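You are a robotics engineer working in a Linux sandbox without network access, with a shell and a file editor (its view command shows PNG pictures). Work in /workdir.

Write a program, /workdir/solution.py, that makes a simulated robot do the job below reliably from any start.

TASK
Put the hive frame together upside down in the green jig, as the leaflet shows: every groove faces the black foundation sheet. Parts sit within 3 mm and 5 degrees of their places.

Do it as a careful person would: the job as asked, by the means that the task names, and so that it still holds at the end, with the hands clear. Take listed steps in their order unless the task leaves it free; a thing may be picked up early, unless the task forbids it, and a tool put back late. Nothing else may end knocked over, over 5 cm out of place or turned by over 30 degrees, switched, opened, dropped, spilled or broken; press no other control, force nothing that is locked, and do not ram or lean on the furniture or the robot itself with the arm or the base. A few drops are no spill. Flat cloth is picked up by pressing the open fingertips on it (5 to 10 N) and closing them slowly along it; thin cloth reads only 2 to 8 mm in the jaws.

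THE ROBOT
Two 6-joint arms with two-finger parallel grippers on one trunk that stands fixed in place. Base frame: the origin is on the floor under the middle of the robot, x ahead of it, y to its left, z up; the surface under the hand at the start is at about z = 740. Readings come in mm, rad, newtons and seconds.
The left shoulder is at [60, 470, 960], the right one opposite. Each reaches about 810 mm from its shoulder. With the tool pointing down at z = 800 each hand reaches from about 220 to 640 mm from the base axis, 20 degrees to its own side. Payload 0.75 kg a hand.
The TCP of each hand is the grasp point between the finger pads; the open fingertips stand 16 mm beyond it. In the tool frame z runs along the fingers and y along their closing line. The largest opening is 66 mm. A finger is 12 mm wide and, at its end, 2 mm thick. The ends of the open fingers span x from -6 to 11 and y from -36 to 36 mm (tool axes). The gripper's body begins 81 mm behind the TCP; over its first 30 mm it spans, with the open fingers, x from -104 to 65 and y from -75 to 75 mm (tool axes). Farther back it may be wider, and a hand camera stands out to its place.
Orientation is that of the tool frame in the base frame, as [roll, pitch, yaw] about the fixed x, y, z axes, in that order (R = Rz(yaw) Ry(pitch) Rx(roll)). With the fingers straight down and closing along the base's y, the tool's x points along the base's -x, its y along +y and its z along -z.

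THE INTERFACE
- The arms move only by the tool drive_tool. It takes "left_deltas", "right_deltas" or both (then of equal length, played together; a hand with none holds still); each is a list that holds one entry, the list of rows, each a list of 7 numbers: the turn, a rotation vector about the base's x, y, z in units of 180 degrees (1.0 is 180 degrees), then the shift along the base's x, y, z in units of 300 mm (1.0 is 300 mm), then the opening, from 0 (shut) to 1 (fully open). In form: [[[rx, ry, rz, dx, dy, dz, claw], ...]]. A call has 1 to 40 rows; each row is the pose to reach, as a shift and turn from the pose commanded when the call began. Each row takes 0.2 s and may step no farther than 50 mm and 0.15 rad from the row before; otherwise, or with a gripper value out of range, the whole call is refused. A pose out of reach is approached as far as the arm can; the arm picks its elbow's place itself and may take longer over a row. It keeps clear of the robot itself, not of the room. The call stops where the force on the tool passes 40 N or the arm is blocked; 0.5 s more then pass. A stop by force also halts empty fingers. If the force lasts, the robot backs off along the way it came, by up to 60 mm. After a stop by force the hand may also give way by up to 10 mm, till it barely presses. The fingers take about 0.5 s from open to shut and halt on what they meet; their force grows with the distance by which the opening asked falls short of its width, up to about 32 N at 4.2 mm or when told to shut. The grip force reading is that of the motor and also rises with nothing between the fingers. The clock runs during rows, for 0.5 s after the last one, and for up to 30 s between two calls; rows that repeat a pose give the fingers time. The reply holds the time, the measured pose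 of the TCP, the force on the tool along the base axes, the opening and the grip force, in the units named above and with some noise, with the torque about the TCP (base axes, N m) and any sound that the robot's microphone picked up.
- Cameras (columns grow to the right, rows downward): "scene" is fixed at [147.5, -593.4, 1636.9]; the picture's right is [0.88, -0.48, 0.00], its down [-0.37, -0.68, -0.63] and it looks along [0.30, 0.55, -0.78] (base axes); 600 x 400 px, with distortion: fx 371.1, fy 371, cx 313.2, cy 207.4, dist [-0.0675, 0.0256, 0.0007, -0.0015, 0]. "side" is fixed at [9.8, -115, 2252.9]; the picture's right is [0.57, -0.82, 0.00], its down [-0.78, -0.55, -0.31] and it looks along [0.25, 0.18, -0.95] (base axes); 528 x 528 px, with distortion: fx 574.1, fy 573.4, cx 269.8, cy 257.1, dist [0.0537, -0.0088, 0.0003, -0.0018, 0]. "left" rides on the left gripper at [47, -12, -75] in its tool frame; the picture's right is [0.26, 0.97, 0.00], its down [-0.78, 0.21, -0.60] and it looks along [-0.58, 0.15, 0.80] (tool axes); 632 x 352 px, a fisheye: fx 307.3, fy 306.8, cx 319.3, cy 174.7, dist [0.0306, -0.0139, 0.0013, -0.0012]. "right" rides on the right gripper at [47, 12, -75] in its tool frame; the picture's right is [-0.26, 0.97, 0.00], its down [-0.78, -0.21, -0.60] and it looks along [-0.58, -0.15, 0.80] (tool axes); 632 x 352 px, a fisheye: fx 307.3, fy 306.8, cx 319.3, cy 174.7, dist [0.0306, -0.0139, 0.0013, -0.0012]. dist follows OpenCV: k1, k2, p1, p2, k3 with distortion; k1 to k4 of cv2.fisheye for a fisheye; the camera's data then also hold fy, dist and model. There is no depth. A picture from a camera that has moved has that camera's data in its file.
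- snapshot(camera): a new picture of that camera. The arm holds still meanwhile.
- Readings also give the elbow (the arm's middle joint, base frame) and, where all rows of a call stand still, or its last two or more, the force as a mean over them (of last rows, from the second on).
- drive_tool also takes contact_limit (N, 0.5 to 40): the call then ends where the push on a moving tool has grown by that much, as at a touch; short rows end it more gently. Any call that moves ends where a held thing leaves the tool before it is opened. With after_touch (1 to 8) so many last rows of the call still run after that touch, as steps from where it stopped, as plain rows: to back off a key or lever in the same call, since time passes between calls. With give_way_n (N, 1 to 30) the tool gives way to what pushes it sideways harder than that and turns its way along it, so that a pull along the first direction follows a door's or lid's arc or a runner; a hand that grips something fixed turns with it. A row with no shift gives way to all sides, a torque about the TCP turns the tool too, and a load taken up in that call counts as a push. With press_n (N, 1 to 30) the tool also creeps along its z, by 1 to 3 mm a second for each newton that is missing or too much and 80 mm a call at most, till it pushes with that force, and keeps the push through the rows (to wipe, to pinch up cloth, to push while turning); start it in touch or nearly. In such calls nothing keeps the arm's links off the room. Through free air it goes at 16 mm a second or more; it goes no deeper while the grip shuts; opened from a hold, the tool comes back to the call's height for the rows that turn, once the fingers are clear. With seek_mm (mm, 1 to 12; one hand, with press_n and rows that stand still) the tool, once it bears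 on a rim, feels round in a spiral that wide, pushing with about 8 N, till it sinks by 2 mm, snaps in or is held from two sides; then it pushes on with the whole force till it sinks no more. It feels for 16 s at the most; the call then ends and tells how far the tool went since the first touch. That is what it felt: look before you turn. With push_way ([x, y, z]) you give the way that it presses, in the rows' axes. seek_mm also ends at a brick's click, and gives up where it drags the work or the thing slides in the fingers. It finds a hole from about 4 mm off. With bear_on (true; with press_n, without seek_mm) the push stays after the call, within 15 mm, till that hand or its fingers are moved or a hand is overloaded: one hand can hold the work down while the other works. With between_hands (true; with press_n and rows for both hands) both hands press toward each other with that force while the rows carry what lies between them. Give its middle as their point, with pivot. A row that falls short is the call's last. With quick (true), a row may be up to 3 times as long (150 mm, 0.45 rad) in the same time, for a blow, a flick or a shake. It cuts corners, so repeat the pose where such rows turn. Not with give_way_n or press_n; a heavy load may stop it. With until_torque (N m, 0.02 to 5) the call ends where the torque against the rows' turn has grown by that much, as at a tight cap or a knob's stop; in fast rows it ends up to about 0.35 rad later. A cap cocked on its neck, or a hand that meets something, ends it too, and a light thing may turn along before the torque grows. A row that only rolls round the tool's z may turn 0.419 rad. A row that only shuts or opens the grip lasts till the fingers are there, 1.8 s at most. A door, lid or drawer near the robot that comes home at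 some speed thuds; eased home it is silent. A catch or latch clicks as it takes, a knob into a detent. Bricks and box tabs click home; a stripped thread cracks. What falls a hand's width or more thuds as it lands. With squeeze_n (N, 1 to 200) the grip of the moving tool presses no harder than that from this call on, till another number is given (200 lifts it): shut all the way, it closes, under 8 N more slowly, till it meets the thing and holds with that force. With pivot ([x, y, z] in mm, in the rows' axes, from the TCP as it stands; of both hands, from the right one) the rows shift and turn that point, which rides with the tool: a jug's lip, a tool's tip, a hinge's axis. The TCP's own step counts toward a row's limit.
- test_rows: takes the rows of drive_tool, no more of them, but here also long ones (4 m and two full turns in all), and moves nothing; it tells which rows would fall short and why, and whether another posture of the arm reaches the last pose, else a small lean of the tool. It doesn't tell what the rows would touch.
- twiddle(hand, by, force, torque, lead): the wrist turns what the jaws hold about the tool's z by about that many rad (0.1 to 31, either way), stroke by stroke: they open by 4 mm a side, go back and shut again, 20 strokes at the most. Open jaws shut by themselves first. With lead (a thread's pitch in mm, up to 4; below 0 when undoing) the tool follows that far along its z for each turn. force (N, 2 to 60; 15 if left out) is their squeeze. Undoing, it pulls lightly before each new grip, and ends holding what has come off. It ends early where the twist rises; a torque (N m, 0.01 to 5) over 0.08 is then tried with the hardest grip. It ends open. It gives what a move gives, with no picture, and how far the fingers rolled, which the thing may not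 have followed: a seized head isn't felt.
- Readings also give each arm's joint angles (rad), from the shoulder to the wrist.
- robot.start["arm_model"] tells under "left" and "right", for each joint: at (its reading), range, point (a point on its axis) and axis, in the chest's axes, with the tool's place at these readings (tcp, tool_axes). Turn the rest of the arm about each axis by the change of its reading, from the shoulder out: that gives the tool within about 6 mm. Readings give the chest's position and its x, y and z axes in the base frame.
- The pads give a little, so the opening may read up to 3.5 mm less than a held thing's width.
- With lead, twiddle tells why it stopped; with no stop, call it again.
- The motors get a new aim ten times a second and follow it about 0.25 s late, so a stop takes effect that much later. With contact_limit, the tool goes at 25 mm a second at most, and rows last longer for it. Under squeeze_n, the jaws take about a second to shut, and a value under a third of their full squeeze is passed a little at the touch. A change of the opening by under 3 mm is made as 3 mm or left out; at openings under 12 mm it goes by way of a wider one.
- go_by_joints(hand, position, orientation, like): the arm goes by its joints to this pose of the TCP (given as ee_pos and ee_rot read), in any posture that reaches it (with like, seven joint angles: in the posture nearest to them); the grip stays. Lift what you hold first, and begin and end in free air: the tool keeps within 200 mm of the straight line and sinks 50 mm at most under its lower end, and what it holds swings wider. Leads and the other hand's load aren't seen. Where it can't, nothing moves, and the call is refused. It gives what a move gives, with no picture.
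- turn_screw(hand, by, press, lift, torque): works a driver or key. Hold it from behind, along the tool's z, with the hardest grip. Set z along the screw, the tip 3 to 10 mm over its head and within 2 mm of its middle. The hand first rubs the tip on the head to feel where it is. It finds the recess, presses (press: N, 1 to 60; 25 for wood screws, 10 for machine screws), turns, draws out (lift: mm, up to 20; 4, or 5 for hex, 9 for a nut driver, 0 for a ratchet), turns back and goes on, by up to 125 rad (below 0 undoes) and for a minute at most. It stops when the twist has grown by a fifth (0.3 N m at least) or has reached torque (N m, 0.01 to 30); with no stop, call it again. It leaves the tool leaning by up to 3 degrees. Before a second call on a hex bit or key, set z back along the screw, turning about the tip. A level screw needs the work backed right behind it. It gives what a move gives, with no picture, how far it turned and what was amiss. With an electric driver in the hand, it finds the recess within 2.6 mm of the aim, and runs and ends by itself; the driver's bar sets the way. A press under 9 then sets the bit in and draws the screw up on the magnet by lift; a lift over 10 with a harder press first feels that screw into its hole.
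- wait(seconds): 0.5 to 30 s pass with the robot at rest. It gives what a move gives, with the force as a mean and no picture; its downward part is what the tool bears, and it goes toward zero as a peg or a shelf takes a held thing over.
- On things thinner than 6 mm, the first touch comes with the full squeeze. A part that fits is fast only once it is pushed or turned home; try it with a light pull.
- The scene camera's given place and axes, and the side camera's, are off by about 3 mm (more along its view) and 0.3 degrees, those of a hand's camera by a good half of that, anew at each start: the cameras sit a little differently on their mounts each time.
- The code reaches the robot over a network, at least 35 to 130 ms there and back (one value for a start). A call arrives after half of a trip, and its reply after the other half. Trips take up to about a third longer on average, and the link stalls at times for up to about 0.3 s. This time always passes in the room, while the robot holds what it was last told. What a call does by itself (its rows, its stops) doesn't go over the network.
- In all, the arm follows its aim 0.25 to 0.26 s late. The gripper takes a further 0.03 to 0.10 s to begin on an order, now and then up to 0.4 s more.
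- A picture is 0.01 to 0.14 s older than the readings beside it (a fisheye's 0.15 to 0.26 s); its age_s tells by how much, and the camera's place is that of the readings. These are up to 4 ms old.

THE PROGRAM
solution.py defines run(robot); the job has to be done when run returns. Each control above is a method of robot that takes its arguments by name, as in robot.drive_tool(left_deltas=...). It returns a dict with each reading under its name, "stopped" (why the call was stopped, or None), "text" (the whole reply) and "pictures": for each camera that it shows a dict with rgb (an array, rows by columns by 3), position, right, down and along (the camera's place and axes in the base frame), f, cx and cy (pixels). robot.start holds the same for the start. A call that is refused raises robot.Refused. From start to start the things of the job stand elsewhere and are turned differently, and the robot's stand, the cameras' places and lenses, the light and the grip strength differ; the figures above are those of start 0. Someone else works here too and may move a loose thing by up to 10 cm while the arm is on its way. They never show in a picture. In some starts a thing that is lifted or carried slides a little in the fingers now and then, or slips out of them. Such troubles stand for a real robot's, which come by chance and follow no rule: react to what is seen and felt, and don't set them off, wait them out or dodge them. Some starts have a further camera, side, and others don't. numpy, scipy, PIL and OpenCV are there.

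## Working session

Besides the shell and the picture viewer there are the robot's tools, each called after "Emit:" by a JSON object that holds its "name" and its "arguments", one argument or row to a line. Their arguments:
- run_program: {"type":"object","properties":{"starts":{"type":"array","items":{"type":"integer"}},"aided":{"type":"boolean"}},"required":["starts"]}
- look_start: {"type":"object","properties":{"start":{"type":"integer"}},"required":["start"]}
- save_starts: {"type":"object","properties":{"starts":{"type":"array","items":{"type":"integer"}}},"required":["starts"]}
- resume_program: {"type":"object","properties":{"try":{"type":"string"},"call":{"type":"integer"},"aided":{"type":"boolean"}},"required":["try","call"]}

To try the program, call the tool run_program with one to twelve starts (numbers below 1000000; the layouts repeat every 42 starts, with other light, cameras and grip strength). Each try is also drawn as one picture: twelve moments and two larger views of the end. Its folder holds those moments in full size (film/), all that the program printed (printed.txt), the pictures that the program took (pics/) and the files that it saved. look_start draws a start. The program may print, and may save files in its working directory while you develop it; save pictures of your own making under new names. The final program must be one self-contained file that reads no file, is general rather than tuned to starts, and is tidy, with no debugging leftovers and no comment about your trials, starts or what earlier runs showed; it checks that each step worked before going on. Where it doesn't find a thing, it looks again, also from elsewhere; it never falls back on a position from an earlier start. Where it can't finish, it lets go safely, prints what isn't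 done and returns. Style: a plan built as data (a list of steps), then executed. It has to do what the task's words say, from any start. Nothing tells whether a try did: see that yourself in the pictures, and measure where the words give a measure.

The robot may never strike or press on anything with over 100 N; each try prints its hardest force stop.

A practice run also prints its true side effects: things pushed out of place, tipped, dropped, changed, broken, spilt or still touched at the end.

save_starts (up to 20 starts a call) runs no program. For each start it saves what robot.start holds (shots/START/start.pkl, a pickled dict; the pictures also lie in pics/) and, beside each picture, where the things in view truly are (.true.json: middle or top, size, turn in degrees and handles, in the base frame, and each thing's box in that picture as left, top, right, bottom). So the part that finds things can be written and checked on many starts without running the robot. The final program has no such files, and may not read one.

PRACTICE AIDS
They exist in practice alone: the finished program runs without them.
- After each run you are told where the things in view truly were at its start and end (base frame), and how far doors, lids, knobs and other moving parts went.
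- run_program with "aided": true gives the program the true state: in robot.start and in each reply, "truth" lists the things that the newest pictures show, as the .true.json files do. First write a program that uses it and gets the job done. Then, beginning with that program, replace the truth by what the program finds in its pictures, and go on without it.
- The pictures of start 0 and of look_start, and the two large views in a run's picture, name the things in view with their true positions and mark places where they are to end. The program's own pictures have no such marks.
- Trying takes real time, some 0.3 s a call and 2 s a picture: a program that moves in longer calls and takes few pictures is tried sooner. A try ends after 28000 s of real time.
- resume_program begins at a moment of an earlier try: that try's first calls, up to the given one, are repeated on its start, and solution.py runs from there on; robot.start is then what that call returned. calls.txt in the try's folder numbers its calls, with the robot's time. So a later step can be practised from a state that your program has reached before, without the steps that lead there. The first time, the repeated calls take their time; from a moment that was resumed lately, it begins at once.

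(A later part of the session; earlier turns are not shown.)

```bash
cd /workdir && wc -l src/* && cat build.sh && cat src/a_geometry.py src/b_shapes.py
```

```text
   241 src/a_geometry.py
   262 src/b_shapes.py
   420 src/c_vision.py
   111 src/d_belief.py
   230 src/e_plan.py
   363 src/f_robot.py
   457 src/g_job.py
  2084 total
#!/bin/bash
# build.sh [dev files...]: solution.py from src (+ optional dev hooks)
cd /workdir; cat src/[a-g]_*.py > dev/core.py; cat dev/core.py "$@" > solution.py
"""Put a hive frame together upside down in its jig.

Models of the jig and the parts are fitted to the edges in the hand cameras' pictures. One Kalman filter keeps the
places of all things together with the errors of both arms. Grasps, hand-overs, views and paths are searched for
in that model, and the free hand watches each part go in. Lengths are in mm, angles in rad.
"""
import copy
import itertools
from collections import namedtuple
from operator import itemgetter

import cv2
import numpy as np
from scipy.ndimage import map_coordinates
from scipy.sparse.csgraph import dijkstra
from scipy.spatial import ConvexHull
from scipy.spatial.transform import Rotation

TABLE_Z = 740.0
UP = np.array([0.0, 0.0, 1.0])
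X, Y, Z = range(3)
first = itemgetter(0)


class Setback(Exception):
    """A move did not work out; the step starts afresh from what the cameras show."""


# ---------------------------------------------------------------------------------------------------------------------
# Poses: 4 x 4 matrices, singly or in stacks. A twist is a rotation vector followed by a shift.

def norm(v):
    return np.linalg.norm(v, axis=-1)


def unit(v):
    return v / (norm(v)[..., None] + 1e-12)


def shrunk(v, by):
    return unit(v) * max(norm(v) - by, 0)


def about(axis, angle):
    i, j = (axis + 1) % 3, (axis + 2) % 3
    R = np.zeros(np.shape(angle) + (3, 3))
    R[..., axis, axis] = 1
    R[..., i, i] = R[..., j, j] = np.cos(angle)
    R[..., j, i] = np.sin(angle)
    R[..., i, j] = -np.sin(angle)
    return R


def pose(p=(0, 0, 0), R=np.eye(3)):
    T = np.zeros(np.broadcast_shapes(np.shape(p)[:-1], np.shape(R)[:-2]) + (4, 4))
    T[..., :3, :3], T[..., :3, 3], T[..., 3, 3] = R, p, 1
    return T


def lift(height):
    return pose(np.multiply.outer(height, UP))


def inv(T):
    R = np.swapaxes(T[..., :3, :3], -1, -2)
    return pose(-(R @ T[..., :3, 3:])[..., 0], R)


def apply(T, points):
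    return np.asarray(points, float) @ np.swapaxes(T[..., :3, :3], -1, -2) + T[..., None, :3, 3]


def twist(x):
    return pose(x[..., 3:], Rotation.from_rotvec(np.array(x[..., :3])).as_matrix())


def untwist(T):
    return np.concatenate([Rotation.from_matrix(T[..., :3, :3]).as_rotvec(), T[..., :3, 3]], -1)


def adjoint(T):
    R = T[:3, :3]
    return np.block([[R, np.zeros((3, 3))], [np.cross(T[:3, 3], R.T).T, R]])


def frame_along(z, x):
    """Axes whose z runs along the given z and whose x leans toward the given x."""
    z = unit(np.asarray(z, float))
    y = unit(np.cross(z, x))
    return np.stack([np.cross(y, z), y, np.broadcast_to(z, y.shape)], -1)


def spread(turn, shift, at=np.eye(4)):
    """Covariance of a body's twist, from deviations along the axes of a frame given in the body."""
    A = adjoint(at)
    return A @ np.diag(np.r_[np.ones(3) * turn, np.ones(3) * shift] ** 2) @ A.T


def point_jacobian(points):
    """How points of a body move with its twist."""
    turn = np.cross(np.eye(3), points[:, None]).transpose(0, 2, 1)
    return np.concatenate([turn, np.broadcast_to(np.eye(3), turn.shape)], -1)


# ---------------------------------------------------------------------------------------------------------------------
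# The arms

HANDS = ("left", "right")
OTHER = {"left": "right", "right": "left"}
SIGN = {"left": -1, "right": 1}
UPPER_ARM, FOREARM, HAND_LENGTH, FULL_OPENING = np.array([59.5, 0, 300]), 300.0, 199.7, 66.0
STRAIGHT_ELBOW = np.arctan2(UPPER_ARM[X], UPPER_ARM[Z])
JOINT_LOW = np.array([-1.0, -1.2, STRAIGHT_ELBOW + 0.24, -2.9, 0.2, -2.9])
JOINT_HIGH = np.array([2.2, 1.17, 2.7, 2.9, 1.95, 2.9])


def shoulder(hand):
    return np.array([60.0, -470.0 * SIGN[hand], 960.0])


def forward(hand, q):
    """The tool's pose at the joint angles q."""
    s = SIGN[hand]
    upper = about(Z, s * q[..., 0]) @ about(Y, q[..., 1])
    fore = upper @ about(Y, q[..., 2])
    R = fore @ about(Z, s * q[..., 3]) @ about(Y, q[..., 4]) @ about(Z, s * q[..., 5])
    return pose(shoulder(hand) + upper @ UPPER_ARM + fore[..., Z] * FOREARM + R[..., Z] * HAND_LENGTH, R)


def inverse(hand, T):
    """The joint angles, elbow up and wrist bent forward, that come nearest to the tool pose T."""
    s, upper = SIGN[hand], norm(UPPER_ARM)
    wrist = T[..., :3, 3] - HAND_LENGTH * T[..., :3, Z] - shoulder(hand)
    bend = np.arccos(np.clip((norm(wrist) ** 2 - upper ** 2 - FOREARM ** 2) / (2 * upper * FOREARM), -1, 1))
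    swing = np.arctan2(wrist[..., Y], wrist[..., X])
    lean = (np.arctan2(norm(wrist[..., :2]), wrist[..., Z]) - STRAIGHT_ELBOW
            - np.arctan2(FOREARM * np.sin(bend), upper + FOREARM * np.cos(bend)))
    M = about(Y, -(lean + bend + STRAIGHT_ELBOW)) @ about(Z, -swing) @ T[..., :3, :3]
    return np.stack([s * swing, lean, bend + STRAIGHT_ELBOW, s * np.arctan2(M[..., 1, 2], M[..., 0, 2]),
                     np.arccos(np.clip(M[..., 2, 2], -1, 1)), s * np.arctan2(M[..., 2, 1], -M[..., 2, 0])], -1)


def strain(q):
    """A cost for postures near the joints' limits, infinite beyond them."""
    room = np.minimum(q - JOINT_LOW, JOINT_HIGH - q)
    cost = (np.clip(1 - room / [0.3, 0.15, 0.55, 0.3, 0.35, 0.3], 0, 1) ** 2 * [1, 1, 1.5, 1, 1, 1]).sum(-1)
    return np.where(room.min(-1) > 0, cost, np.inf)


def jacobian(hand, q):
    return untwist(inv(forward(hand, q)) @ forward(hand, q + 1e-5 * np.eye(6))).T * 1e5


def gravity_lever(hand, q):
    """The lever of the hand's weight on each joint, in forearm lengths."""
    heights = (forward(hand, q[..., None, :] + 1e-4 * np.eye(7, 6)) @ [0, 0, -100, 1])[..., Z]
    return (heights[..., 6:] - heights[..., :6]) * 1e4 / FOREARM


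# ---------------------------------------------------------------------------------------------------------------------
# Balls (x, y, z, radius) stand in for the arms when clearances and lines of sight are worked out.

BODY_BALLS = np.array(
    [(0, y, -89, 19) for y in (-60, -40, 40, 60)] + [(x, y, -90, 20) for x in (-21, 21) for y in (-25, 0, 25)]
    + [(50, y, -82, 18) for y in (-12, 12)] + [(-50, 0, -110, 18), (0, 0, -125, 36), (0, 0, -160, 44)]
    + [(x, y, z, 22) for x, z in ((-92, -106), (-98, -122), (-78, -120)) for y in (-6, 6)], float)


def finger_balls(opening):
    balls = []
    for z in (15, 10, 4, -3, -11, -20, -30, -41, -52, -64):
        taper = min(1.0, (17 - z) / 60)
        r = 1.5 + 10 * taper
        across = np.linspace(-3 - 21 * taper + r, 9 + 19 * taper - r, 3)
        balls += [(x, side * (opening / 2 + r), z, r) for x in across for side in (1, -1)]
    return np.array(balls)


def gripper_balls(opening):
    return np.vstack([finger_balls(opening), BODY_BALLS])


def moved(T, balls):
    centres = apply(T, balls[:, :3])
    return np.concatenate([centres, np.broadcast_to(balls[:, 3:], centres.shape[:-1] + (1,))], -1)


def arm_balls(hand, q, on_tool):
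    """The given balls on the tool, and those of the arm's links, at the joint angles q."""
    T = forward(hand, q)
    wrist = T[..., :3, 3] - HAND_LENGTH * T[..., :3, Z]
    elbow = shoulder(hand) + about(Z, SIGN[hand] * q[..., 0]) @ about(Y, q[..., 1]) @ UPPER_ARM
    centres = np.stack([wrist + (elbow - wrist) * t for t in np.linspace(0, 1, 6)]
                       + [elbow + (shoulder(hand) - elbow) * t for t in (0.2, 0.4)], -2)
    links = np.concatenate([centres, np.full(centres.shape[:-1] + (1,), 52.0)], -1)
    return np.concatenate([moved(T, on_tool), links], -2)


def box_distance(points, boxes):
    beyond = np.maximum(boxes[..., 0, :] - points, points - boxes[..., 1, :])
    return norm(np.maximum(beyond, 0)) + np.minimum(beyond.max(-1), 0)


def gaps(balls, solids):
    """Each ball's distance from a list of (pose, boxes), up to 40 mm."""
    gap = np.full(balls.shape[:-1], 40.0)
    for T, boxes in solids:
        local, r = (balls[..., :3] - T[:3, 3]) @ T[:3, :3], balls[..., 3]
        near = box_distance(local, np.array([boxes[:, 0].min(0), boxes[:, 1].max(0)])) - r < gap
        gap[near] = np.minimum(gap[near], box_distance(local[near][:, None], boxes).min(1) - r[near])
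    return gap


def ball_gaps(balls, others):
    """Each ball's distance from the nearest of the others."""
    a, b = balls[..., :3], np.swapaxes(others[..., :3], -1, -2)
    square = (a * a).sum(-1)[..., None] + (b * b).sum(-2)[..., None, :] - 2 * a @ b
    return (np.sqrt(np.maximum(square, 0)) - others[..., None, :, 3]).min(-1) - balls[..., 3]


def behind_balls(points, balls, margin=2.5):
    """Which points are hidden by the balls from an eye at the origin."""
    centres = balls[..., :3]
    along = unit(points) @ np.swapaxes(centres, -1, -2)
    inside = ((balls[..., 3] + margin) ** 2 - (centres * centres).sum(-1))[..., None, :] + along ** 2
    return ((inside > 0) & (along > 0) & (along - np.sqrt(np.maximum(inside, 0)) < norm(points)[..., None])).any(-1)


def behind_boxes(eyes, points, solids, spare=22.0):
    """Which points are hidden from which eyes by boxes that lie farther than `spare` in front of the point."""
    hidden = np.zeros((len(eyes), len(points)), bool)
    for T, boxes in solids:
        origin = apply(inv(T), eyes)[:, None]
        way = apply(inv(T), points) - origin + 1e-9
        for low, high in boxes:
            a, b = (low - origin) / way, (high - origin) / way
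            enter, leave = np.minimum(a, b).max(-1), np.maximum(a, b).min(-1)
            hidden |= (enter < leave) & (leave > 0) & (enter < 1 - spare / norm(way))
    return hidden


# ---------------------------------------------------------------------------------------------------------------------
# The things, each a union of convex pieces

GREEN, BROWN, PALE, DARK, WHITE = range(5)


class Shape:
    """A solid with points along its edges, for fitting to pictures, and boxes, for clearances."""

    def __init__(self, pieces, one_box=False, spacing=2.5):
        self.colours = np.array([colour for colour, _ in pieces])
        boxes = np.array([[corners.min(0), corners.max(0)] for _, corners in pieces])
        self.low, self.high = boxes[:, 0].min(0), boxes[:, 1].max(0)
        self.middle = (self.low + self.high) / 2
        self.boxes = np.array([[self.low, self.high]]) if one_box else boxes
        faces, points, tangents = [], [], []
        for _, corners in pieces:
            planes = ConvexHull(corners).equations
            planes = planes[np.unique(np.round(planes, 4) + 0.0, axis=0, return_index=True)[1]]
            faces.append(planes)
            on = np.abs(corners @ planes[:, :3].T + planes[:, 3]) < 1e-4
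            for i, j in itertools.combinations(range(len(corners)), 2):
                if (on[i] & on[j]).sum() >= 2:
                    edge = corners[j] - corners[i]
                    count = max(1, round(norm(edge) / spacing))
                    points += [corners[i] + edge * (k + 0.5) / count for k in range(count)]
                    tangents += [unit(edge)] * count
        most = max(map(len, faces))
        self.planes = np.array([np.vstack([planes] + [planes[:1]] * (most - len(planes))) for planes in faces])
        self.points, self.tangents = self._true_edges(np.array(points), np.array(tangents))

    def _true_edges(self, points, tangents):
        """Leave out the seams where pieces meet in a flat face or inside the solid."""
        angles = (np.arange(36) + 0.37) * np.pi / 18
        circle = 0.12 * np.stack([np.cos(angles), np.sin(angles)])
        ring = points[:, None] + (frame_along(tangents, [0.31, 0.57, 0.76])[..., :2] @ circle).transpose(0, 2, 1)
        filled = np.zeros(ring.shape[:2], bool)
        for planes in self.planes:
            filled |= (ring @ planes[:, :3].T + planes[:, 3]).max(-1) < 0
        keep = np.flatnonzero((filled.sum(1) < 36) & (np.abs(filled.sum(1) - 18) > 1))
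        keep = keep[np.sort(np.unique(np.round(points[keep] * 2) + 0.0, axis=0, return_index=True)[1])]
        return points[keep], tangents[keep]

    def cast(self, origins, rays):
        """The distance along each ray to the solid, and the colour and normal of the face that it meets."""
        depth, colour, normal = np.full(len(rays), np.inf), np.full(len(rays), -1), np.zeros((len(rays), 3))
        origins, rays = np.broadcast_to(origins, rays.shape), rays + 1e-9
        a, b = (self.low - origins) / rays, (self.high - origins) / rays
        near = np.flatnonzero(np.maximum(a, b).min(1) > np.maximum(np.minimum(a, b).max(1), 0))
        planes, shape = self.planes.reshape(-1, 4), (len(near),) + self.planes.shape[:2]
        slope = (rays[near] @ planes[:, :3].T).reshape(shape)
        cross = -(origins[near] @ planes[:, :3].T + planes[:, 3]).reshape(shape) / slope
        entries = np.where(slope < 0, cross, -np.inf)
        enter = entries.max(2)
        enter[(enter > np.where(slope < 0, np.inf, cross).min(2)) | (enter < 0)] = np.inf
        row, piece = np.arange(len(near)), enter.argmin(1)
        depth[near], colour[near] = enter[row, piece], self.colours[piece]
        normal[near] = self.planes[piece, entries[row, piece].argmax(1), :3]
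        return depth, colour, normal

    def is_edge_on(self, T):
        """Whether little of the solid faces an eye in whose frame it has the pose T."""
        areas = 1 / (self.high - self.low)
        return np.abs(unit(inv(T)[:3, 3] - self.middle)) @ areas < 0.22 * areas.max()

    def grid(self, spacing):
        axes = [np.linspace(a, b, int(np.ceil((b - a) / spacing)) + 1) for a, b in zip(self.low, self.high)]
        return np.array(list(itertools.product(*axes)))


def cast(scene, rays, origins=np.zeros((1, 3))):
    """The first of a list of (shape, pose) that each ray meets: distance, colour, normal and its index."""
    depth, normal = np.full(len(rays), np.inf), np.zeros((len(rays), 3))
    colour, index = np.full(len(rays), -1), np.full(len(rays), -1)
    for k, (shape, T) in enumerate(scene):
        d, c, n = shape.cast(apply(inv(T), origins), rays @ T[:3, :3])
        first = d < depth
        depth[first], colour[first], normal[first], index[first] = d[first], c[first], n[first] @ T[:3, :3].T, k
    return depth, colour, normal, index


def box(xs, ys, zs):
    return np.array(list(itertools.product(xs, ys, zs)), float)


def prism(xz, ys):
    return np.array([(x, y, z) for x, z in xz for y in ys], float)


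def mirrored(corners, *axes):
    copies = [corners]
    for axis in axes:
        copies += [c * (1 - 2 * np.eye(3)[axis]) for c in copies]
    return copies


def painted(colour, pieces):
    return [(colour, corners) for corners in pieces]


PLATE_HEIGHT, POST_HEIGHT, SLOT_X = 14.0, 53.5, 97.8
LUG_HEIGHT, NOTCH_Z, END_HEIGHT, SHEET_Z = 9.5, 149.5, 159.0, 12.5


def jig_shape():
    """Origin in the middle of the plate's top, x along it."""
    pieces = [(GREEN, box((-150, 150), (-50, 50), (-PLATE_HEIGHT, 0)))]
    for back, front, tip in ((80.25, 92.25, 89.4), (115.3, 103.4, 106.2)):
        post = np.vstack([box((back, front), (14.6, 27.8), (0,)), box((back, tip), (16.1, 27.8), (POST_HEIGHT,)),
                          [(front, 14.6, 47), (front, 27.8, 47), (back, 14.6, 47)]])
        pieces += painted(BROWN, mirrored(post, X, Y))
    stop = prism([(121.3, 0), (132.8, 0), (132.8, 13.7), (123.4, 13.7), (121.3, 8)], (-14.5, 14.5))
    return Shape(pieces + painted(BROWN, mirrored(stop, X)))


def top_bar_shape():
    """Lying as in the jig, the groove on top."""
    pieces = [box((-92.5, 92.5), (-13.5, 13.5), (0, SHEET_Z))]
    pieces += mirrored(box((-92.5, 92.5), (2.6, 13.5), (SHEET_Z, 18.7)), Y)
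    pieces += mirrored(box((92.5, 103.4), (-10.6, 10.6), (0, LUG_HEIGHT)), X)
    pieces += mirrored(box((103.4, 120.65), (-13.5, 13.5), (0, LUG_HEIGHT)), X)
    return Shape(painted(PALE, pieces), one_box=True)


def bottom_bar_shape():
    """Lying as in the jig, the groove underneath."""
    pieces = [box((-92.2, 92.2), (-12.6, 12.6), (4.7, 9.5))] + mirrored(box((-92.2, 92.2), (2.8, 12.6), (0, 4.7)), Y)
    pieces += mirrored(box((92.2, 103.1), (-9.4, 9.4), (4.7, 9.5)), X)
    pieces += mirrored(box((92.2, 103.1), (2.8, 9.4), (0, 4.7)), X, Y)
    return Shape(painted(PALE, pieces), one_box=True)


def end_bar_shape():
    """Standing on its fork, x across its width, the groove on the -y face."""
    faces = (-4.8, 4.8)
    outlines = [[(13.2, 0), (17.5, 0), (17.5, LUG_HEIGHT), (11.3, LUG_HEIGHT), (11.3, 3.5)],
                [(2.1, LUG_HEIGHT), (17.5, LUG_HEIGHT), (17.5, 58.3), (14.2, 66), (2.1, 66)],
                [(2.1, 66), (14.2, 66), (14.2, NOTCH_Z), (5.4, NOTCH_Z), (2.1, 143.3)],
                [(9.9, NOTCH_Z), (14.2, NOTCH_Z), (14.2, END_HEIGHT), (11.6, END_HEIGHT), (9.9, 155.5)]]
    pieces = [half for outline in outlines for half in mirrored(prism(outline, faces), X)]
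    return Shape(painted(PALE, pieces + [box((-5.4, 5.4), (-1.7, 4.8), (LUG_HEIGHT, NOTCH_Z))]), one_box=True)


def sheet_shape():
    """Standing on a long edge, along x."""
    half = [(91.6, 0), (95.5, 3.9), (95.5, 137.1), (91.6, 141)]
    return Shape([(DARK, prism(half + [(-x, z) for x, z in half], (-1.5, 1.5)))])


def rest_shape():
    rails = mirrored(box((67.5, 76), (-48.6, 48.6), (8.7, 20)), X)
    return Shape(painted(BROWN, [box((-90, 90), (-55, 55), (0, 8.7))] + rails))


def rack_shape():
    pieces = [box((-100, 100), (-60, 60), (0, 10))]
    for side in (1, -1):
        pieces += mirrored(box((35, 65), (-30 + side * 5.2, -30 + side * 8.6), (10, 40)), X)
        pieces += mirrored(box((51.2, 62.2), (35 + side * 3, 35 + side * 9), (10, 41)), X)
    return Shape(painted(BROWN, pieces))


def leaflet_shape():
    """The leaning panel, from its foot up along z."""
    shape = Shape([(WHITE, box((-210, 210), (0, 4), (0, 304)))], spacing=8)
    shape.boxes = shape.boxes + [(-10, -6, 0), (10, 100, 10)]
    return shape


SHAPES = {"jig": jig_shape(), "leaflet": leaflet_shape(), "rest": rest_shape(), "rack": rack_shape(),
          "top bar": top_bar_shape(), "bottom bar": bottom_bar_shape(), "sheet": sheet_shape()}
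END_BARS = ("end bar A", "end bar B")
SHAPES.update(dict.fromkeys(END_BARS, end_bar_shape()))

# Things that are looked for together, each with its pose over the table in the group's frame.
GROUPS = {
    "jig": {"jig": lift(PLATE_HEIGHT)},
    "leaflet": {"leaflet": pose(R=about(X, -0.51))},
    "rest": {"rest": pose(), "top bar": pose((0, -30, 20)), "bottom bar": pose((0, 30, 20))},
    "rack": {"rack": pose(), "end bar A": pose((-50, -30, 10)), "end bar B": pose((50, -30, 10)),
             "sheet": pose((0, 35, 10))},
}

# The table, the robot's stand and trunk and the neighbouring work place; then the room that unseen things may take up.
FURNITURE = (np.eye(4), np.array([[(-2000, -2000, 0), (2000, 2000, TABLE_Z)], [(-900, -900, 0), (195, 900, 840)],
                                  [(-900, -220, 0), (50, 220, 1600)], [(0, -2000, 0), (2000, -585, 860)],
                                  [(0, -2000, 0), (2000, -495, 765)]], float))
UNSEEN = (np.eye(4), np.array([[(290, -700, 0), (2000, 600, 915)], [(640, -700, 0), (2000, 600, 1010)]], float))


def turned(shape, axis, angle=np.pi):
    """A turn of a part about its middle."""
    return pose(shape.middle) @ pose(R=about(axis, angle)) @ pose(-shape.middle)


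def lying_poses(shape):
    """The ways in which a part may lie on the table, but for a half turn about its length."""
    length, width, thickness = np.argsort(shape.low - shape.high)
    size, axes = shape.high - shape.low, np.eye(3)
    return [lift(size[up] / 2) @ pose(R=frame_along(axes[up], axes[length]).T) @ pose(-shape.middle)
            for up in (thickness, width) if size[up] < 1.6 * size[thickness]]


FINGER_ROOM = 15.0
BAR_SKEWS = (0, -0.1, 0.1, -0.2, 0.2, -0.3, 0.3)
Grasps = namedtuple("Grasps", "tool width cost")
Kind = namedtuple("Kind", "grasps symmetries tips gate caught drops rolls skews groove")
Groove = namedtuple("Groove", "along facing half_length")


def pick_out(rows, which):
    return type(rows)(*(column[which] for column in rows))


def grasp_set(shape, pinches, weight):
    """Tool poses on a part from (closing axis, width, contact points). Shallow and lopsided grips cost more."""
    sets = []
    for axis, width, contacts in pinches:
        sides = frame_along(np.eye(3)[axis], np.eye(3)[(axis + 1) % 3]) @ about(Z, np.arange(36) * np.pi / 18)
        turns = np.concatenate([sides @ about(X, np.pi / 2), sides @ about(X, -np.pi / 2)])
        opened = gripper_balls(width + FINGER_ROOM)
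        for contact, (short, cost) in itertools.product(contacts, ((2, 0), (8, 0.15), (13, 0.8))):
            T = pose(contact, turns) @ lift(-short)
            gap = gaps(moved(T, opened), [(np.eye(4), shape.boxes)])
            T = T[(gap.min(1) > 2) & (gap[:, -len(BODY_BALLS):].min(1) > 10)]
            cost += weight * (norm(contact - shape.middle) / 60) ** 2
            sets.append((T, np.full(len(T), width), np.full(len(T), cost)))
    return Grasps(*map(np.concatenate, zip(*sets)))


def part_kind(name, pinches, weight, symmetry_axes, **rest):
    symmetries = [np.eye(4)] + [turned(SHAPES[name], axis) for axis in symmetry_axes]
    return Kind(grasp_set(SHAPES[name], pinches, weight), symmetries, **rest)


# tips: the points that go in first. gate: the height over the seat at which they enter. caught: the height from which
# the part slides home by itself. drops, rolls: how high and how aslant it may be let go where the hand can't do better.
# skews: how aslant the fingers may take it.
KINDS = {
    "top bar": part_kind(
        "top bar", [(Y, 27.0, [(x, 0, 12) for x in range(-75, 76, 15)]),
                    (Z, 18.7, [(x, 0, 9.4) for x in range(-60, 61, 30)])], 0.8, [Z],
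        tips=np.array([(-105, 0, 0), (105, 0, 0.0)]), gate=POST_HEIGHT, caught=40,
        drops=(0, 6, 12, 18, 26, 34), rolls=(0, -0.09, 0.09), skews=BAR_SKEWS, groove=Groove(X, UP, 80)),
    "bottom bar": part_kind(
        "bottom bar", [(Y, 25.2, [(x, 0, 5) for x in range(-75, 76, 15)]),
                       (Z, 9.5, [(x, 0, 4.8) for x in range(-60, 61, 30)])], 0.5, [Z],
        tips=np.array([(-98, 0, 0), (98, 0, 0.0)]), gate=END_HEIGHT - NOTCH_Z, caught=4.5,
        drops=(0,), rolls=(0, -0.05, 0.05), skews=BAR_SKEWS, groove=Groove(X, -UP, 80)),
    "sheet": part_kind(
        "sheet", [(Y, 3.0, [(x, 0, z) for x in (-82, -66, -45, -22, 0, 22, 45, 66, 82) for z in (13, 128)]
                   + [(x, 0, z) for x in (-82, 82) for z in (30, 50, 70.5, 91, 111)])], 0.4, [X, Y, Z],
        tips=np.array([(-94, 0, 0), (94, 0, 0.0)]), gate=END_HEIGHT - SHEET_Z, caught=70,
        drops=(0, 12, 24, 36, 50), rolls=(0,), skews=(0, -0.08, 0.08), groove=None),
}
KINDS.update(dict.fromkeys(END_BARS, part_kind(
    END_BARS[0], [(Y, 9.6, [(0, 0, z) for z in range(26, 140, 16)]),
                  (X, 28.4, [(0, 0, z) for z in range(80, 141, 20)])], 0.15, [],
    tips=np.array([(-12, 0, 0), (12, 0, 0.0)]), gate=POST_HEIGHT, caught=4.5,
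    drops=(0,), rolls=(0,), skews=(0,), groove=Groove(Z, np.array([0, -1.0, 0]), 55))))
```

```bash
cd /workdir && cat src/c_vision.py
```

```text
# ---------------------------------------------------------------------------------------------------------------------
# Pictures

CLIPPED = 236


def sigmoid(x):
    return 1 / (1 + np.exp(-np.clip(x, -30, 30)))


def sample(image, uv):
    """The image's values at the pixel positions uv."""
    flat = uv.reshape(len(uv), -1, 2).astype(np.float32)
    values = cv2.remap(image, flat[..., 0], flat[..., 1], cv2.INTER_LINEAR, borderMode=cv2.BORDER_REPLICATE)
    return values.reshape(uv.shape[:-1] + image.shape[2:])


class Lens:
    def __init__(self, data):
        self.size = np.array(data["rgb"].shape[1::-1])
        self.focal, self.centre = np.array([data["f"], data["fy"]]), np.array([data["cx"], data["cy"]])
        self.k, self.fisheye = np.array(data["dist"], float), data["model"] == "fisheye"

    def project(self, points):
        k = self.k
        if self.fisheye:
            r = norm(points[..., :2]) + 1e-9
            angle = np.minimum(np.arctan2(r, points[..., Z]), 1.5)
            flat = points[..., :2] * (angle * np.polyval(np.r_[k[3::-1], 1], angle ** 2) / r)[..., None]
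        else:
            x, y = (np.clip(points[..., i] / np.maximum(points[..., Z], 1e-3), -1.5, 1.5) for i in (X, Y))
            r2 = x * x + y * y
            gain = 1 + r2 * (k[0] + r2 * (k[1] + r2 * k[4]))
            flat = np.stack([x * gain + 2 * k[2] * x * y + k[3] * (r2 + 2 * x * x),
                             y * gain + k[2] * (r2 + 2 * y * y) + 2 * k[3] * x * y], -1)
        return flat * self.focal + self.centre

    def rays(self, uv):
        flat = (uv - self.centre) / self.focal
        if self.fisheye:
            angle = r = norm(flat) + 1e-9
            for _ in range(5):
                angle = r / np.polyval(np.r_[self.k[3::-1], 1], angle ** 2)
            return np.concatenate([flat * (np.sin(angle) / r)[..., None], np.cos(angle)[..., None]], -1)
        rays = np.concatenate([flat, np.ones(flat.shape[:-1] + (1,))], -1)
        for _ in range(8):
            rays[..., :2] += (uv - self.project(rays)) / self.focal
        return unit(rays)

    def shows(self, uv, border=4):
        return ((uv > border) & (uv < self.size - 1 - border)).all(-1)

    def pixels(self, step):
        return np.stack(np.meshgrid(*(np.arange(step // 2, n, step) for n in self.size)), -1)


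def camera_pose(data):
    U, _, V = np.linalg.svd(np.array([data["right"], data["down"], data["along"]]).T)
    return pose(data["position"], U @ V)


class View:
    """A lens and the balls, in the camera's frame, that stand in its way."""

    def __init__(self, lens, balls):
        self.lens, self.balls = lens, balls

    def sees(self, points, scene=()):
        """Which points, given in the camera's frame, are in plain view."""
        seen = self.lens.shows(self.lens.project(points)) & (points[:, Z] > 5)
        seen[seen] = ~behind_balls(points[seen], self.balls)
        seen[seen] = cast(scene, unit(points[seen]))[0] > norm(points[seen]) - 0.4
        return seen


class Picture(View):
    """An image with a map for each colour, judged against the grey of the table."""

    # In the shade, pale wood may look brown and brown wood dark; the dark sheet may shine brownish or plain grey.
    LOOKS_LIKE = np.float32([[1, 0, 0, 0, 0], [0, 1, 0.45, 0.25, 0], [0, 0, 1, 0, 0], [0, 0.3, 0, 1, 0], [0, 0, 0, 0, 1]])

    def __init__(self, data, camera, balls, grey=None):
        super().__init__(Lens(data), balls)
        self.smooth = cv2.GaussianBlur(data["rgb"].astype(np.float32), (0, 0), 0.65)
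        red, green, blue = np.moveaxis(np.log(self.smooth + 6), -1, 0)
        tones = np.stack([red - green, green - blue, green], -1)
        self.grey = self._table_grey(tones, camera, grey)
        redder, yellower, lighter = np.moveaxis(tones - self.grey, -1, 0)
        clipped = sigmoid((self.smooth[..., 0] - CLIPPED) / 4)
        green = sigmoid((-redder - 0.17) / 0.04) * sigmoid((yellower - 0.1) / 0.05) * (1 - clipped)
        brown = (np.maximum(sigmoid((redder - 0.4 * yellower - 0.09) / 0.02), clipped)
                 * sigmoid((yellower - 0.285) / 0.025) * sigmoid((lighter + 1.5) / 0.15))
        rest = (1 - green) * (1 - brown)
        pale = rest * np.maximum(sigmoid((yellower - 0.13) / 0.03) * sigmoid((lighter + 0.9 * yellower + 0.4) / 0.08),
                                 np.maximum(sigmoid((lighter - 0.42) / 0.05), clipped))
        dark = (rest - pale) * sigmoid((-lighter - 0.62) / 0.1)
        white = rest * np.maximum(sigmoid((lighter - 0.3) / 0.06), clipped) * sigmoid((0.22 - yellower) / 0.04)
        self.colours = np.stack([green, brown, pale, dark, white], -1).astype(np.float32)
        self.maps = self.colours @ self.LOOKS_LIKE
        self.maps[..., DARK] += 0.32 * (rest - pale - dark)

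    def _table_grey(self, tones, camera, before):
        """The commonest dull tone among the pixels that look at the table."""
        uv = self.lens.pixels(5).reshape(-1, 2)
        rays = self.lens.rays(uv)
        down = rays @ camera[:3, :3].T
        depth = (TABLE_Z - camera[Z, 3]) / np.minimum(down[:, Z], -1e-3)
        x, y, _ = (camera[:3, 3] + down * depth[:, None]).T
        uv = uv[(x > 220) & (x < 700) & (np.abs(y) < 520) & ~behind_balls(rays * depth[:, None], self.balls, 6)]
        colours = self.smooth[uv[:, 1], uv[:, 0]]
        tones = tones[uv[:, 1], uv[:, 0]][(colours.min(1) > 45) & (colours.max(1) < 235)]
        grey = np.array([0.04, 0.04, 4.8]) if before is None else before
        for radius in (0.2, 0.15, 0.1, 0.08, 0.06) if before is None else (0.06, 0.05):
            like = (norm(tones[:, :2] - grey[:2]) < radius) & ((before is None) | (np.abs(tones[:, 2] - grey[2]) < 0.4))
            if like.sum() > 150:
                grey = np.median(tones[like], 0)
        return grey


# ---------------------------------------------------------------------------------------------------------------------
# Fitting a shape to a picture. Poses are those of the thing in the camera's frame.

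Outline = namedtuple("Outline", "points outward colour against crease narrow length")
Fit = namedtuple("Fit", "pose information pull noise seen matched filled")
PALE_BLOOM = 0.3


def outline(view, shape, T, others):
    """The shape's edges in view, with their outward directions in the picture and the colours on either side."""
    lens, scene = view.lens, [(shape, T)] + others
    seen = view.sees(apply(T, shape.points), scene)
    points = shape.points[seen]
    uv = lens.project(apply(T, points))
    along = lens.project(apply(T, points + shape.tangents[seen])) - uv
    outward = unit(along)[:, ::-1] * [1, -1]
    (_, colour_a, normal_a, thing_a), (_, colour_b, normal_b, thing_b) = (
        cast(scene, lens.rays(uv + side * outward)) for side in (-0.9, 0.9))
    swapped = thing_a != 0
    outward[swapped] *= -1
    deeper = cast(scene[:1], lens.rays(uv - 3.2 * outward))[2]
    narrow = (deeper * np.where(swapped[:, None], normal_b, normal_a)).sum(1) < 0.9
    crease = colour_a == colour_b
    keep = ((thing_a == 0) | (thing_b == 0)) & (norm(along) > 0.15) & ~(crease & ((normal_a * normal_b).sum(1) > 0.9))
    colours = np.where(swapped, [colour_b, colour_a], [colour_a, colour_b])
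    return pick_out(Outline(points, outward, *colours, crease, narrow, np.minimum(norm(along), 1)), keep)


def too_few(edges):
    return edges.length[~edges.crease].sum() < 12


def edge_jacobian(lens, T, edges):
    """How far the edges move outward in the picture with the thing's twist."""
    seen = apply(T, edges.points)
    by_point = np.stack([lens.project(seen + 0.01 * axis) - lens.project(seen) for axis in T[:3, :3].T], -1) * 100
    return np.einsum("ni,nij->nj", edges.outward, by_point @ point_jacobian(edges.points))


def edge_profiles(picture, edges, T, reach):
    """Across each edge point: offsets, how much each looks like that edge, the slope, and whether its colour lies inside."""
    steps = np.arange(-reach - 3, reach + 3.01, 0.5)
    line = picture.lens.project(apply(T, edges.points))[:, None] + steps[:, None] * edges.outward[:, None]
    beside = edges.outward[:, None, ::-1] * [1, -1]
    strips = [sample(picture.smooth, line + k * beside) for k in (-1, 0, 1)]
    profile = sum(strips) / 3
    slope = np.pad(norm(profile[:, 2:] - profile[:, :-2]), ((0, 0), (1, 1)))
    own = sample(picture.maps, line)[np.arange(len(line)), :, edges.colour]
    inner, outer = (own[:, :-12] + own[:, 2:-10]) / 2, (own[:, 10:-2] + own[:, 12:]) / 2
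    possible = np.minimum(inner / 0.4, 1)
    likely = np.maximum(~edges.crease[:, None] * (inner - outer), 0.5 * possible)
    before, here, after = slope[:, 4:-8], slope[:, 6:-6], slope[:, 8:-4]
    peak = (here >= slope[:, 5:-7]) & (here > slope[:, 7:-5]) & (here > 4)
    parallel = here ** 2 / (here ** 2 + norm(strips[2] - strips[0])[:, 6:-6] ** 2 + 1e-6)
    offsets = steps[6:-6] + np.clip(0.5 * (before - after) / np.minimum(before - 2 * here + after, -1e-3), -0.5, 0.5)
    offsets -= PALE_BLOOM * (~edges.crease & (edges.colour == PALE))[:, None]
    return offsets, peak * likely * parallel * here / (here + 10), possible[:, 2 * reach]


def find_edges(picture, edges, T, reach):
    """For each edge point: the offset to the picture's edge, the trust in it, and whether its colour lies inside."""
    offsets, scores, inside = edge_profiles(picture, edges, T, reach)
    scores = scores * np.exp(-0.5 * (offsets / reach) ** 2)
    best = np.arange(len(scores)), scores.argmax(1)
    return offsets[best], np.where(scores[best] > 0.13, scores[best], 0), inside


def climb(score, mean, scatter, to_pixels, finest, rng):
    """The point, in standard deviations, that best weighs a score against its own size, by ever narrower sampling."""
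    for _ in range(7):
        width = np.sqrt(((to_pixels @ scatter) ** 2).sum(1).mean())
        if width < finest:
            break
        tries = mean + np.vstack([np.zeros(6), rng.normal(size=(500, 6)) @ scatter.T])
        best = tries[np.argsort((tries ** 2).sum(1) / 2 - score(tries, width))[:24]]
        mean = best[:8].mean(0)
        scatter = np.linalg.cholesky(1.3 * np.cov(best.T) + 0.04 * scatter @ scatter.T)
    return mean


def fit_by_colour(picture, edges, guess, root, rng):
    """Where the outline best has the thing's colour inside and not outside."""
    rim = pick_out(edges, rng.permutation(np.flatnonzero(~edges.crease))[:160])

    def score(tries, width):
        blur = float(np.clip(0.35 * width, 1, 8))
        maps = cv2.GaussianBlur(picture.maps, (0, 0), blur)
        uv = picture.lens.project(apply(guess @ twist(tries @ root.T), rim.points))
        contrast = sample(maps, uv - (1.5 + blur) * rim.outward) - sample(maps, uv + (1.5 + blur) * rim.outward)
        return 60 * (contrast[:, np.arange(len(rim.colour)), rim.colour] * picture.lens.shows(uv)).mean(1)

    return climb(score, np.zeros(6), 1.4 * np.eye(6), edge_jacobian(picture.lens, guess, rim) @ root, 2.0, rng)


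def fit_by_edges(picture, edges, guess, root, start, rng):
    """Where, within a few pixels of the start, most of the thing's edges lie on edges of the picture."""
    edges = pick_out(edges, rng.permutation(len(edges.points))[:320])
    T = guess @ twist(root @ start)
    offsets, scores, _ = edge_profiles(picture, edges, T, 8)
    scores *= (edges.length * np.where(edges.narrow & ~edges.crease, 0.5, 1))[:, None]
    to_pixels = edge_jacobian(picture.lens, T, edges) @ root
    shifts = np.arange(-10, 10.01, 0.5)

    def score(tries, width):
        table = (scores[..., None] * np.exp(-0.5 * ((offsets[..., None] - shifts) / max(0.6, 0.4 * width)) ** 2)).max(1)
        index = np.clip(np.round(2 * (tries - start) @ to_pixels.T + 20), 0, 40).astype(int)
        return 100 * table[np.arange(len(table)), index].sum(1) / edges.length.sum()

    scatter = np.linalg.inv(np.eye(6) / 1.5 ** 2 + to_pixels.T @ to_pixels / len(to_pixels) / 1.6 ** 2)
    return climb(score, start, np.linalg.cholesky(scatter), to_pixels, 0.45, rng)


def edge_information(lens, T, edges, weight, offset):
    """What offsets of the edges tell about the twist, given that the whole outline may look a bit wide or narrow."""
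    J = np.column_stack([edge_jacobian(lens, T, edges), ~edges.crease, offset])
    sums = J.T @ (J * (weight * edges.length * np.where(edges.narrow, 0.4, 1))[:, None])
    sums -= np.outer(sums[6], sums[6]) / (sums[6, 6] + 1 / 0.3 ** 2)
    return sums[:6, :6], sums[:6, 7]


def fit_noise(T, edges):
    """The part of a fit's error that more edge points don't average out."""
    centre = edges.points.mean(0)
    sight = centre - inv(T)[:3, 3]
    return spread(0.003, 0.1 + norm(sight) * np.array([0.0006, 0.0006, 0.004]),
                  pose(centre, frame_along(sight, [0.31, 0.57, 0.76])))


def fit_shape(picture, shape, guess, covariance, others, rng):
    """Fit the shape near the guessed pose. None if too little of it is in view."""
    covariance = covariance + spread(1e-4, 0.02)
    root, prior = np.linalg.cholesky(covariance), np.linalg.inv(covariance)
    edges = outline(picture, shape, guess, others)
    if too_few(edges):
        return None
    start = fit_by_colour(picture, edges, guess, root, rng)
    if start.any():
        edges = outline(picture, shape, guess @ twist(root @ start), others)
        if too_few(edges):
            return None
    T = guess @ twist(root @ fit_by_edges(picture, edges, guess, root, start, rng))
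    for reach in (3, 3, 2, 2, 2):
        offset, trust, inside = find_edges(picture, edges, T, reach)
        weight = trust / (1 + (4 * offset / reach) ** 2) ** 2 * (2 / reach) ** 2
        information, pull = edge_information(picture.lens, T, edges, weight, offset)
        step = np.linalg.solve(information + prior, pull - prior @ untwist(inv(guess) @ T))
        T, pull = T @ twist(step), pull - information @ step
    offset, trust, inside = find_edges(picture, edges, T, 3)
    matched = (trust > 0) & (offset < 1.2) & (offset > np.where(edges.narrow, -3.5, -1.2))
    beside = picture.lens.project(apply(T, edges.points))[:, None] + edges.outward[:, None] * [[-2], [2]]
    rim = edges.length * ~edges.crease * (sample(picture.smooth, beside).min((1, 2)) < CLIPPED)
    if rim.sum() < 10:
        return None
    return Fit(T, information, pull, fit_noise(T, edges), rim.sum(), matched @ rim / rim.sum(), inside @ rim / rim.sum())


def surprise(fit, guess, covariance):
    """The squared distance, in standard deviations, between a fit and the guess."""
    H = fit.information
    pull = fit.pull - H @ untwist(inv(fit.pose) @ guess)
    return pull @ np.linalg.pinv(H + H @ (covariance + fit.noise) @ H, 1e-12, hermitian=True) @ pull


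def groove_evidence(picture, shape, groove, T, others):
    """Above zero if the picture shows the groove on the face where the pose T has it, below if on the other."""
    along = np.eye(3)[groove.along]
    across = np.cross(along, groove.facing)
    for side in (1, -1):
        face = side * groove.facing
        line = shape.middle + face * (shape.high - shape.middle + 0.1) + np.outer(
            np.linspace(-groove.half_length, groove.half_length, 30), along)
        line, normal, sideways = apply(T, line), T[:3, :3] @ face, T[:3, :3] @ across
        strips = line[:, None] + np.outer([-7, -1.5, 0, 1.5, 7], sideways)
        uv = picture.lens.project(strips)
        seen = picture.sees(strips.reshape(-1, 3), others).reshape(-1, 5).all(1)
        seen &= (unit(line) @ normal < -0.3) & (norm(uv[:, 0] - uv[:, 4]) > 10)
        if seen.sum() >= 6:
            blue = sample(picture.smooth, uv[seen])[..., 2]
            contrast = np.median(np.log((blue[:, [0, 4]].min(1) + 6) / (blue[:, 1:4].min(1) + 6)))
            plain = -0.4 if np.median(blue) > CLIPPED else -0.8
            return side * np.interp(contrast, (-0.15, -0.08, 0.04, 0.1, 0.2), (0, plain, plain, 0, 1))
    return 0.0


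def colour_marks(members):
    """Sets of (points, colour, weight) where a group of (shape, pose) shows a colour or, weighted below zero, doesn't."""
    marks, flat = [], []
    for shape, T in members:
        grid, size = shape.grid(12) - shape.middle, shape.high - shape.low
        if np.ptp(apply(T, grid)[:, Z]) < 100:
            flat.append((shape, T))
            continue
        rim = grid[(np.abs(grid) > size / 2 - 1)[:, size > 20].any(1)]
        marks += [(apply(T, rim * (1 + side * (size > 20) / size) + shape.middle), shape.colours[0], weight)
                  for side, weight in ((-20, 0.6), (28, -0.5))]
    if flat:
        corners = np.vstack([apply(T, shape.grid(1e3)) for shape, T in flat])
        low, high = corners.min(0) - 15, corners.max(0) + 15
        step = max(5.0, np.sqrt((high - low)[:2].prod() / 900))
        above = box(np.arange(low[X], high[X], step), np.arange(low[Y], high[Y], step), (500,))
        depth, colour, _, _ = cast(flat, np.tile(-UP, (len(above), 1)), above)
        level = min(20.0, corners[:, Z].max()) * 0.7
        for c in set(colour) - {-1}:
            marks += [(above[colour == c] - np.outer(depth[colour == c], UP), c, 1.0),
                      (above[colour != c] * [1, 1, 0] + level * UP, c, -1.0)]
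    return marks


class Evidence:
    """The colours that (picture, camera) views show at points over the table, but for what the known things explain."""

    CELL = 5.0
    XS, YS = np.arange(200, 950, CELL), np.arange(-640, 640, CELL)

    def __init__(self, views, known):
        self.layers, self.views = {}, []
        for picture, camera in views:
            uv = picture.lens.pixels(4)
            rays = picture.lens.rays(uv.reshape(-1, 2))
            explained = cast([(shape, inv(camera) @ T) for shape, T in known], rays)[1]
            masks = [~behind_balls(rays * 2000, picture.balls)] + [~np.isin(explained, (c, WHITE)) for c in range(5)]
            masks = np.column_stack(masks).reshape(*uv.shape[:2], 6).astype(np.float32)
            masks = cv2.resize(cv2.erode(masks, np.ones((2, 2))), tuple(picture.lens.size))
            self.views.append((picture.lens, inv(camera), masks[..., 0].copy(), picture.colours * masks[..., 1:]))

    def layer(self, z):
        if z not in self.layers:
            points, total, seen_by = box(self.XS, self.YS, (TABLE_Z + z,)), 0, 0.3
            for lens, to_camera, free, maps in self.views:
                local = apply(to_camera, points).reshape(len(self.XS), len(self.YS), 3)
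                uv = lens.project(local)
                seen = (lens.shows(uv) * (local[..., Z] > 5) * sample(free, uv))[..., None]
                total, seen_by = total + seen * sample(maps, uv), seen_by + seen
            self.layers[z] = (total / seen_by).astype(np.float32)
        return self.layers[z]

    def find_standing(self, members, yaws):
        """The place on the table that best fits a group of (shape, pose), after its score of up to 1."""
        marks, rows, columns = colour_marks(members), len(self.XS), len(self.YS)
        size = int(max(norm(points[:, :2]).max() for points, _, _ in marks) / self.CELL) + 2
        scores = np.zeros((len(yaws), rows, columns), np.float32)
        for points, c, weight in marks:
            points = points[np.linspace(0, len(points) - 1, min(len(points), 110)).astype(int)]
            heights = np.where(points[:, Z] < 30, np.round(points[:, Z] / 10) * 10, np.round(points[:, Z] / 20) * 20)
            padded = {z: np.pad(self.layer(z)[..., c], size) * np.float32(weight / len(points)) for z in set(heights)}
            for score, yaw in zip(scores, yaws):
                cells = np.round((points @ about(Z, yaw).T)[:, :2] / self.CELL).astype(int) + size
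                for (i, j), z in zip(cells, heights):
                    score += padded[z][i:i + rows, j:j + columns]
        k, i, j = np.unravel_index(scores.argmax(), scores.shape)
        return (scores.max() / sum(max(weight, 0) for _, _, weight in marks),
                pose((self.XS[i], self.YS[j], TABLE_Z), about(Z, yaws[k])))

    def find_fallen(self, shape, near, rng):
        """Poses of any kind, around a point, that fit a part: the best first, each after its score of up to 1."""
        heights, corner = np.arange(0, 220, self.CELL), np.array([self.XS[0], self.YS[0], TABLE_Z])
        volume = np.stack([self.layer(z)[..., shape.colours[0]] for z in heights], -1)
        volume *= (np.hypot(self.XS[:, None] - near[X], self.YS - near[Y]) < 380)[..., None]
        size, grid = shape.high - shape.low, shape.grid(14) - shape.middle
        broad = size > size.min()
        grid = np.unique(grid * broad, axis=0)
        rim = grid[(np.abs(grid) > size / 2 - 1)[:, broad].any(1)]
        inner, outer, corners = grid * (1 - 10 / size), rim * (1 + 18 / size), shape.grid(1e3) - shape.middle

        def score(T):
            inside, outside = (map_coordinates(volume, (apply(T, points) - corner).T / self.CELL, order=1).mean(0)
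                               for points in (inner, outer))
            return inside - 0.7 * outside - 0.02 * np.maximum(TABLE_Z - apply(T, corners)[..., Z].min(1), 0)

        for _ in range(3):
            chances = volume.ravel().astype(float) ** 6 + 1e-12
            seeds = np.unravel_index(rng.choice(volume.size, 12000, p=chances / chances.sum()), volume.shape)
            T = pose(corner + self.CELL * np.column_stack(seeds), Rotation.random(12000, random_state=rng).as_matrix())
            for keep, shift in zip((150, 100, 60, 40, 20, 10, 5, 5), (20, 16, 12, 8, 6, 4, 2, 1)):
                best = T[np.argsort(-score(T))[:keep]]
                steps = rng.normal(size=(3000, 6)) * shift * [0.012, 0.012, 0.012, 1, 1, 1] * (rng.random((3000, 6)) < 0.5)
                T = np.vstack([best, best[rng.integers(keep, size=3000)] @ twist(steps)])
            T = T[[score(T).argmax()]]
            yield score(T)[0], T[0] @ pose(-shape.middle)
            for i, j, _ in np.round((apply(T[0], inner) - corner) / self.CELL).astype(int):
                volume[max(i - 3, 0):i + 4, max(j - 3, 0):j + 4] = 0


def settle_turn(views, shape, T, known, rng):
    """The way round that a fallen part lies, given where its length runs: the pose that best fits the views' edges."""
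    length, width, thickness = np.argsort(shape.low - shape.high)
    covariance, options = spread(np.where(np.arange(3) == length, 0.15, 0.04), 5, pose(shape.middle)), []
    if shape.high[width] - shape.low[width] > 100:
        return T
    level = pose(apply(T, [shape.middle])[0], frame_along(T[:3, length], UP))
    level = level @ pose(R=frame_along(np.eye(3)[length], np.eye(3)[thickness]).T) @ pose(-shape.middle)
    for roll, end_over_end in itertools.product(np.arange(4) * np.pi / 2, (0, np.pi)):
        guess = level @ turned(shape, length, roll) @ turned(shape, thickness, end_over_end)
        fits = [(camera, fit_shape(picture, shape, inv(camera) @ guess, covariance,
                                   [(other, inv(camera) @ U) for other, U in known], rng)) for picture, camera in views]
        fits = [(fit.matched ** 3 * min(fit.seen, 150), camera @ fit.pose) for camera, fit in fits if fit]
        if fits:
            options.append((sum(merit for merit, _ in fits), max(fits, key=first)[1]))
    return max(options, key=first)[1] if options else T
```

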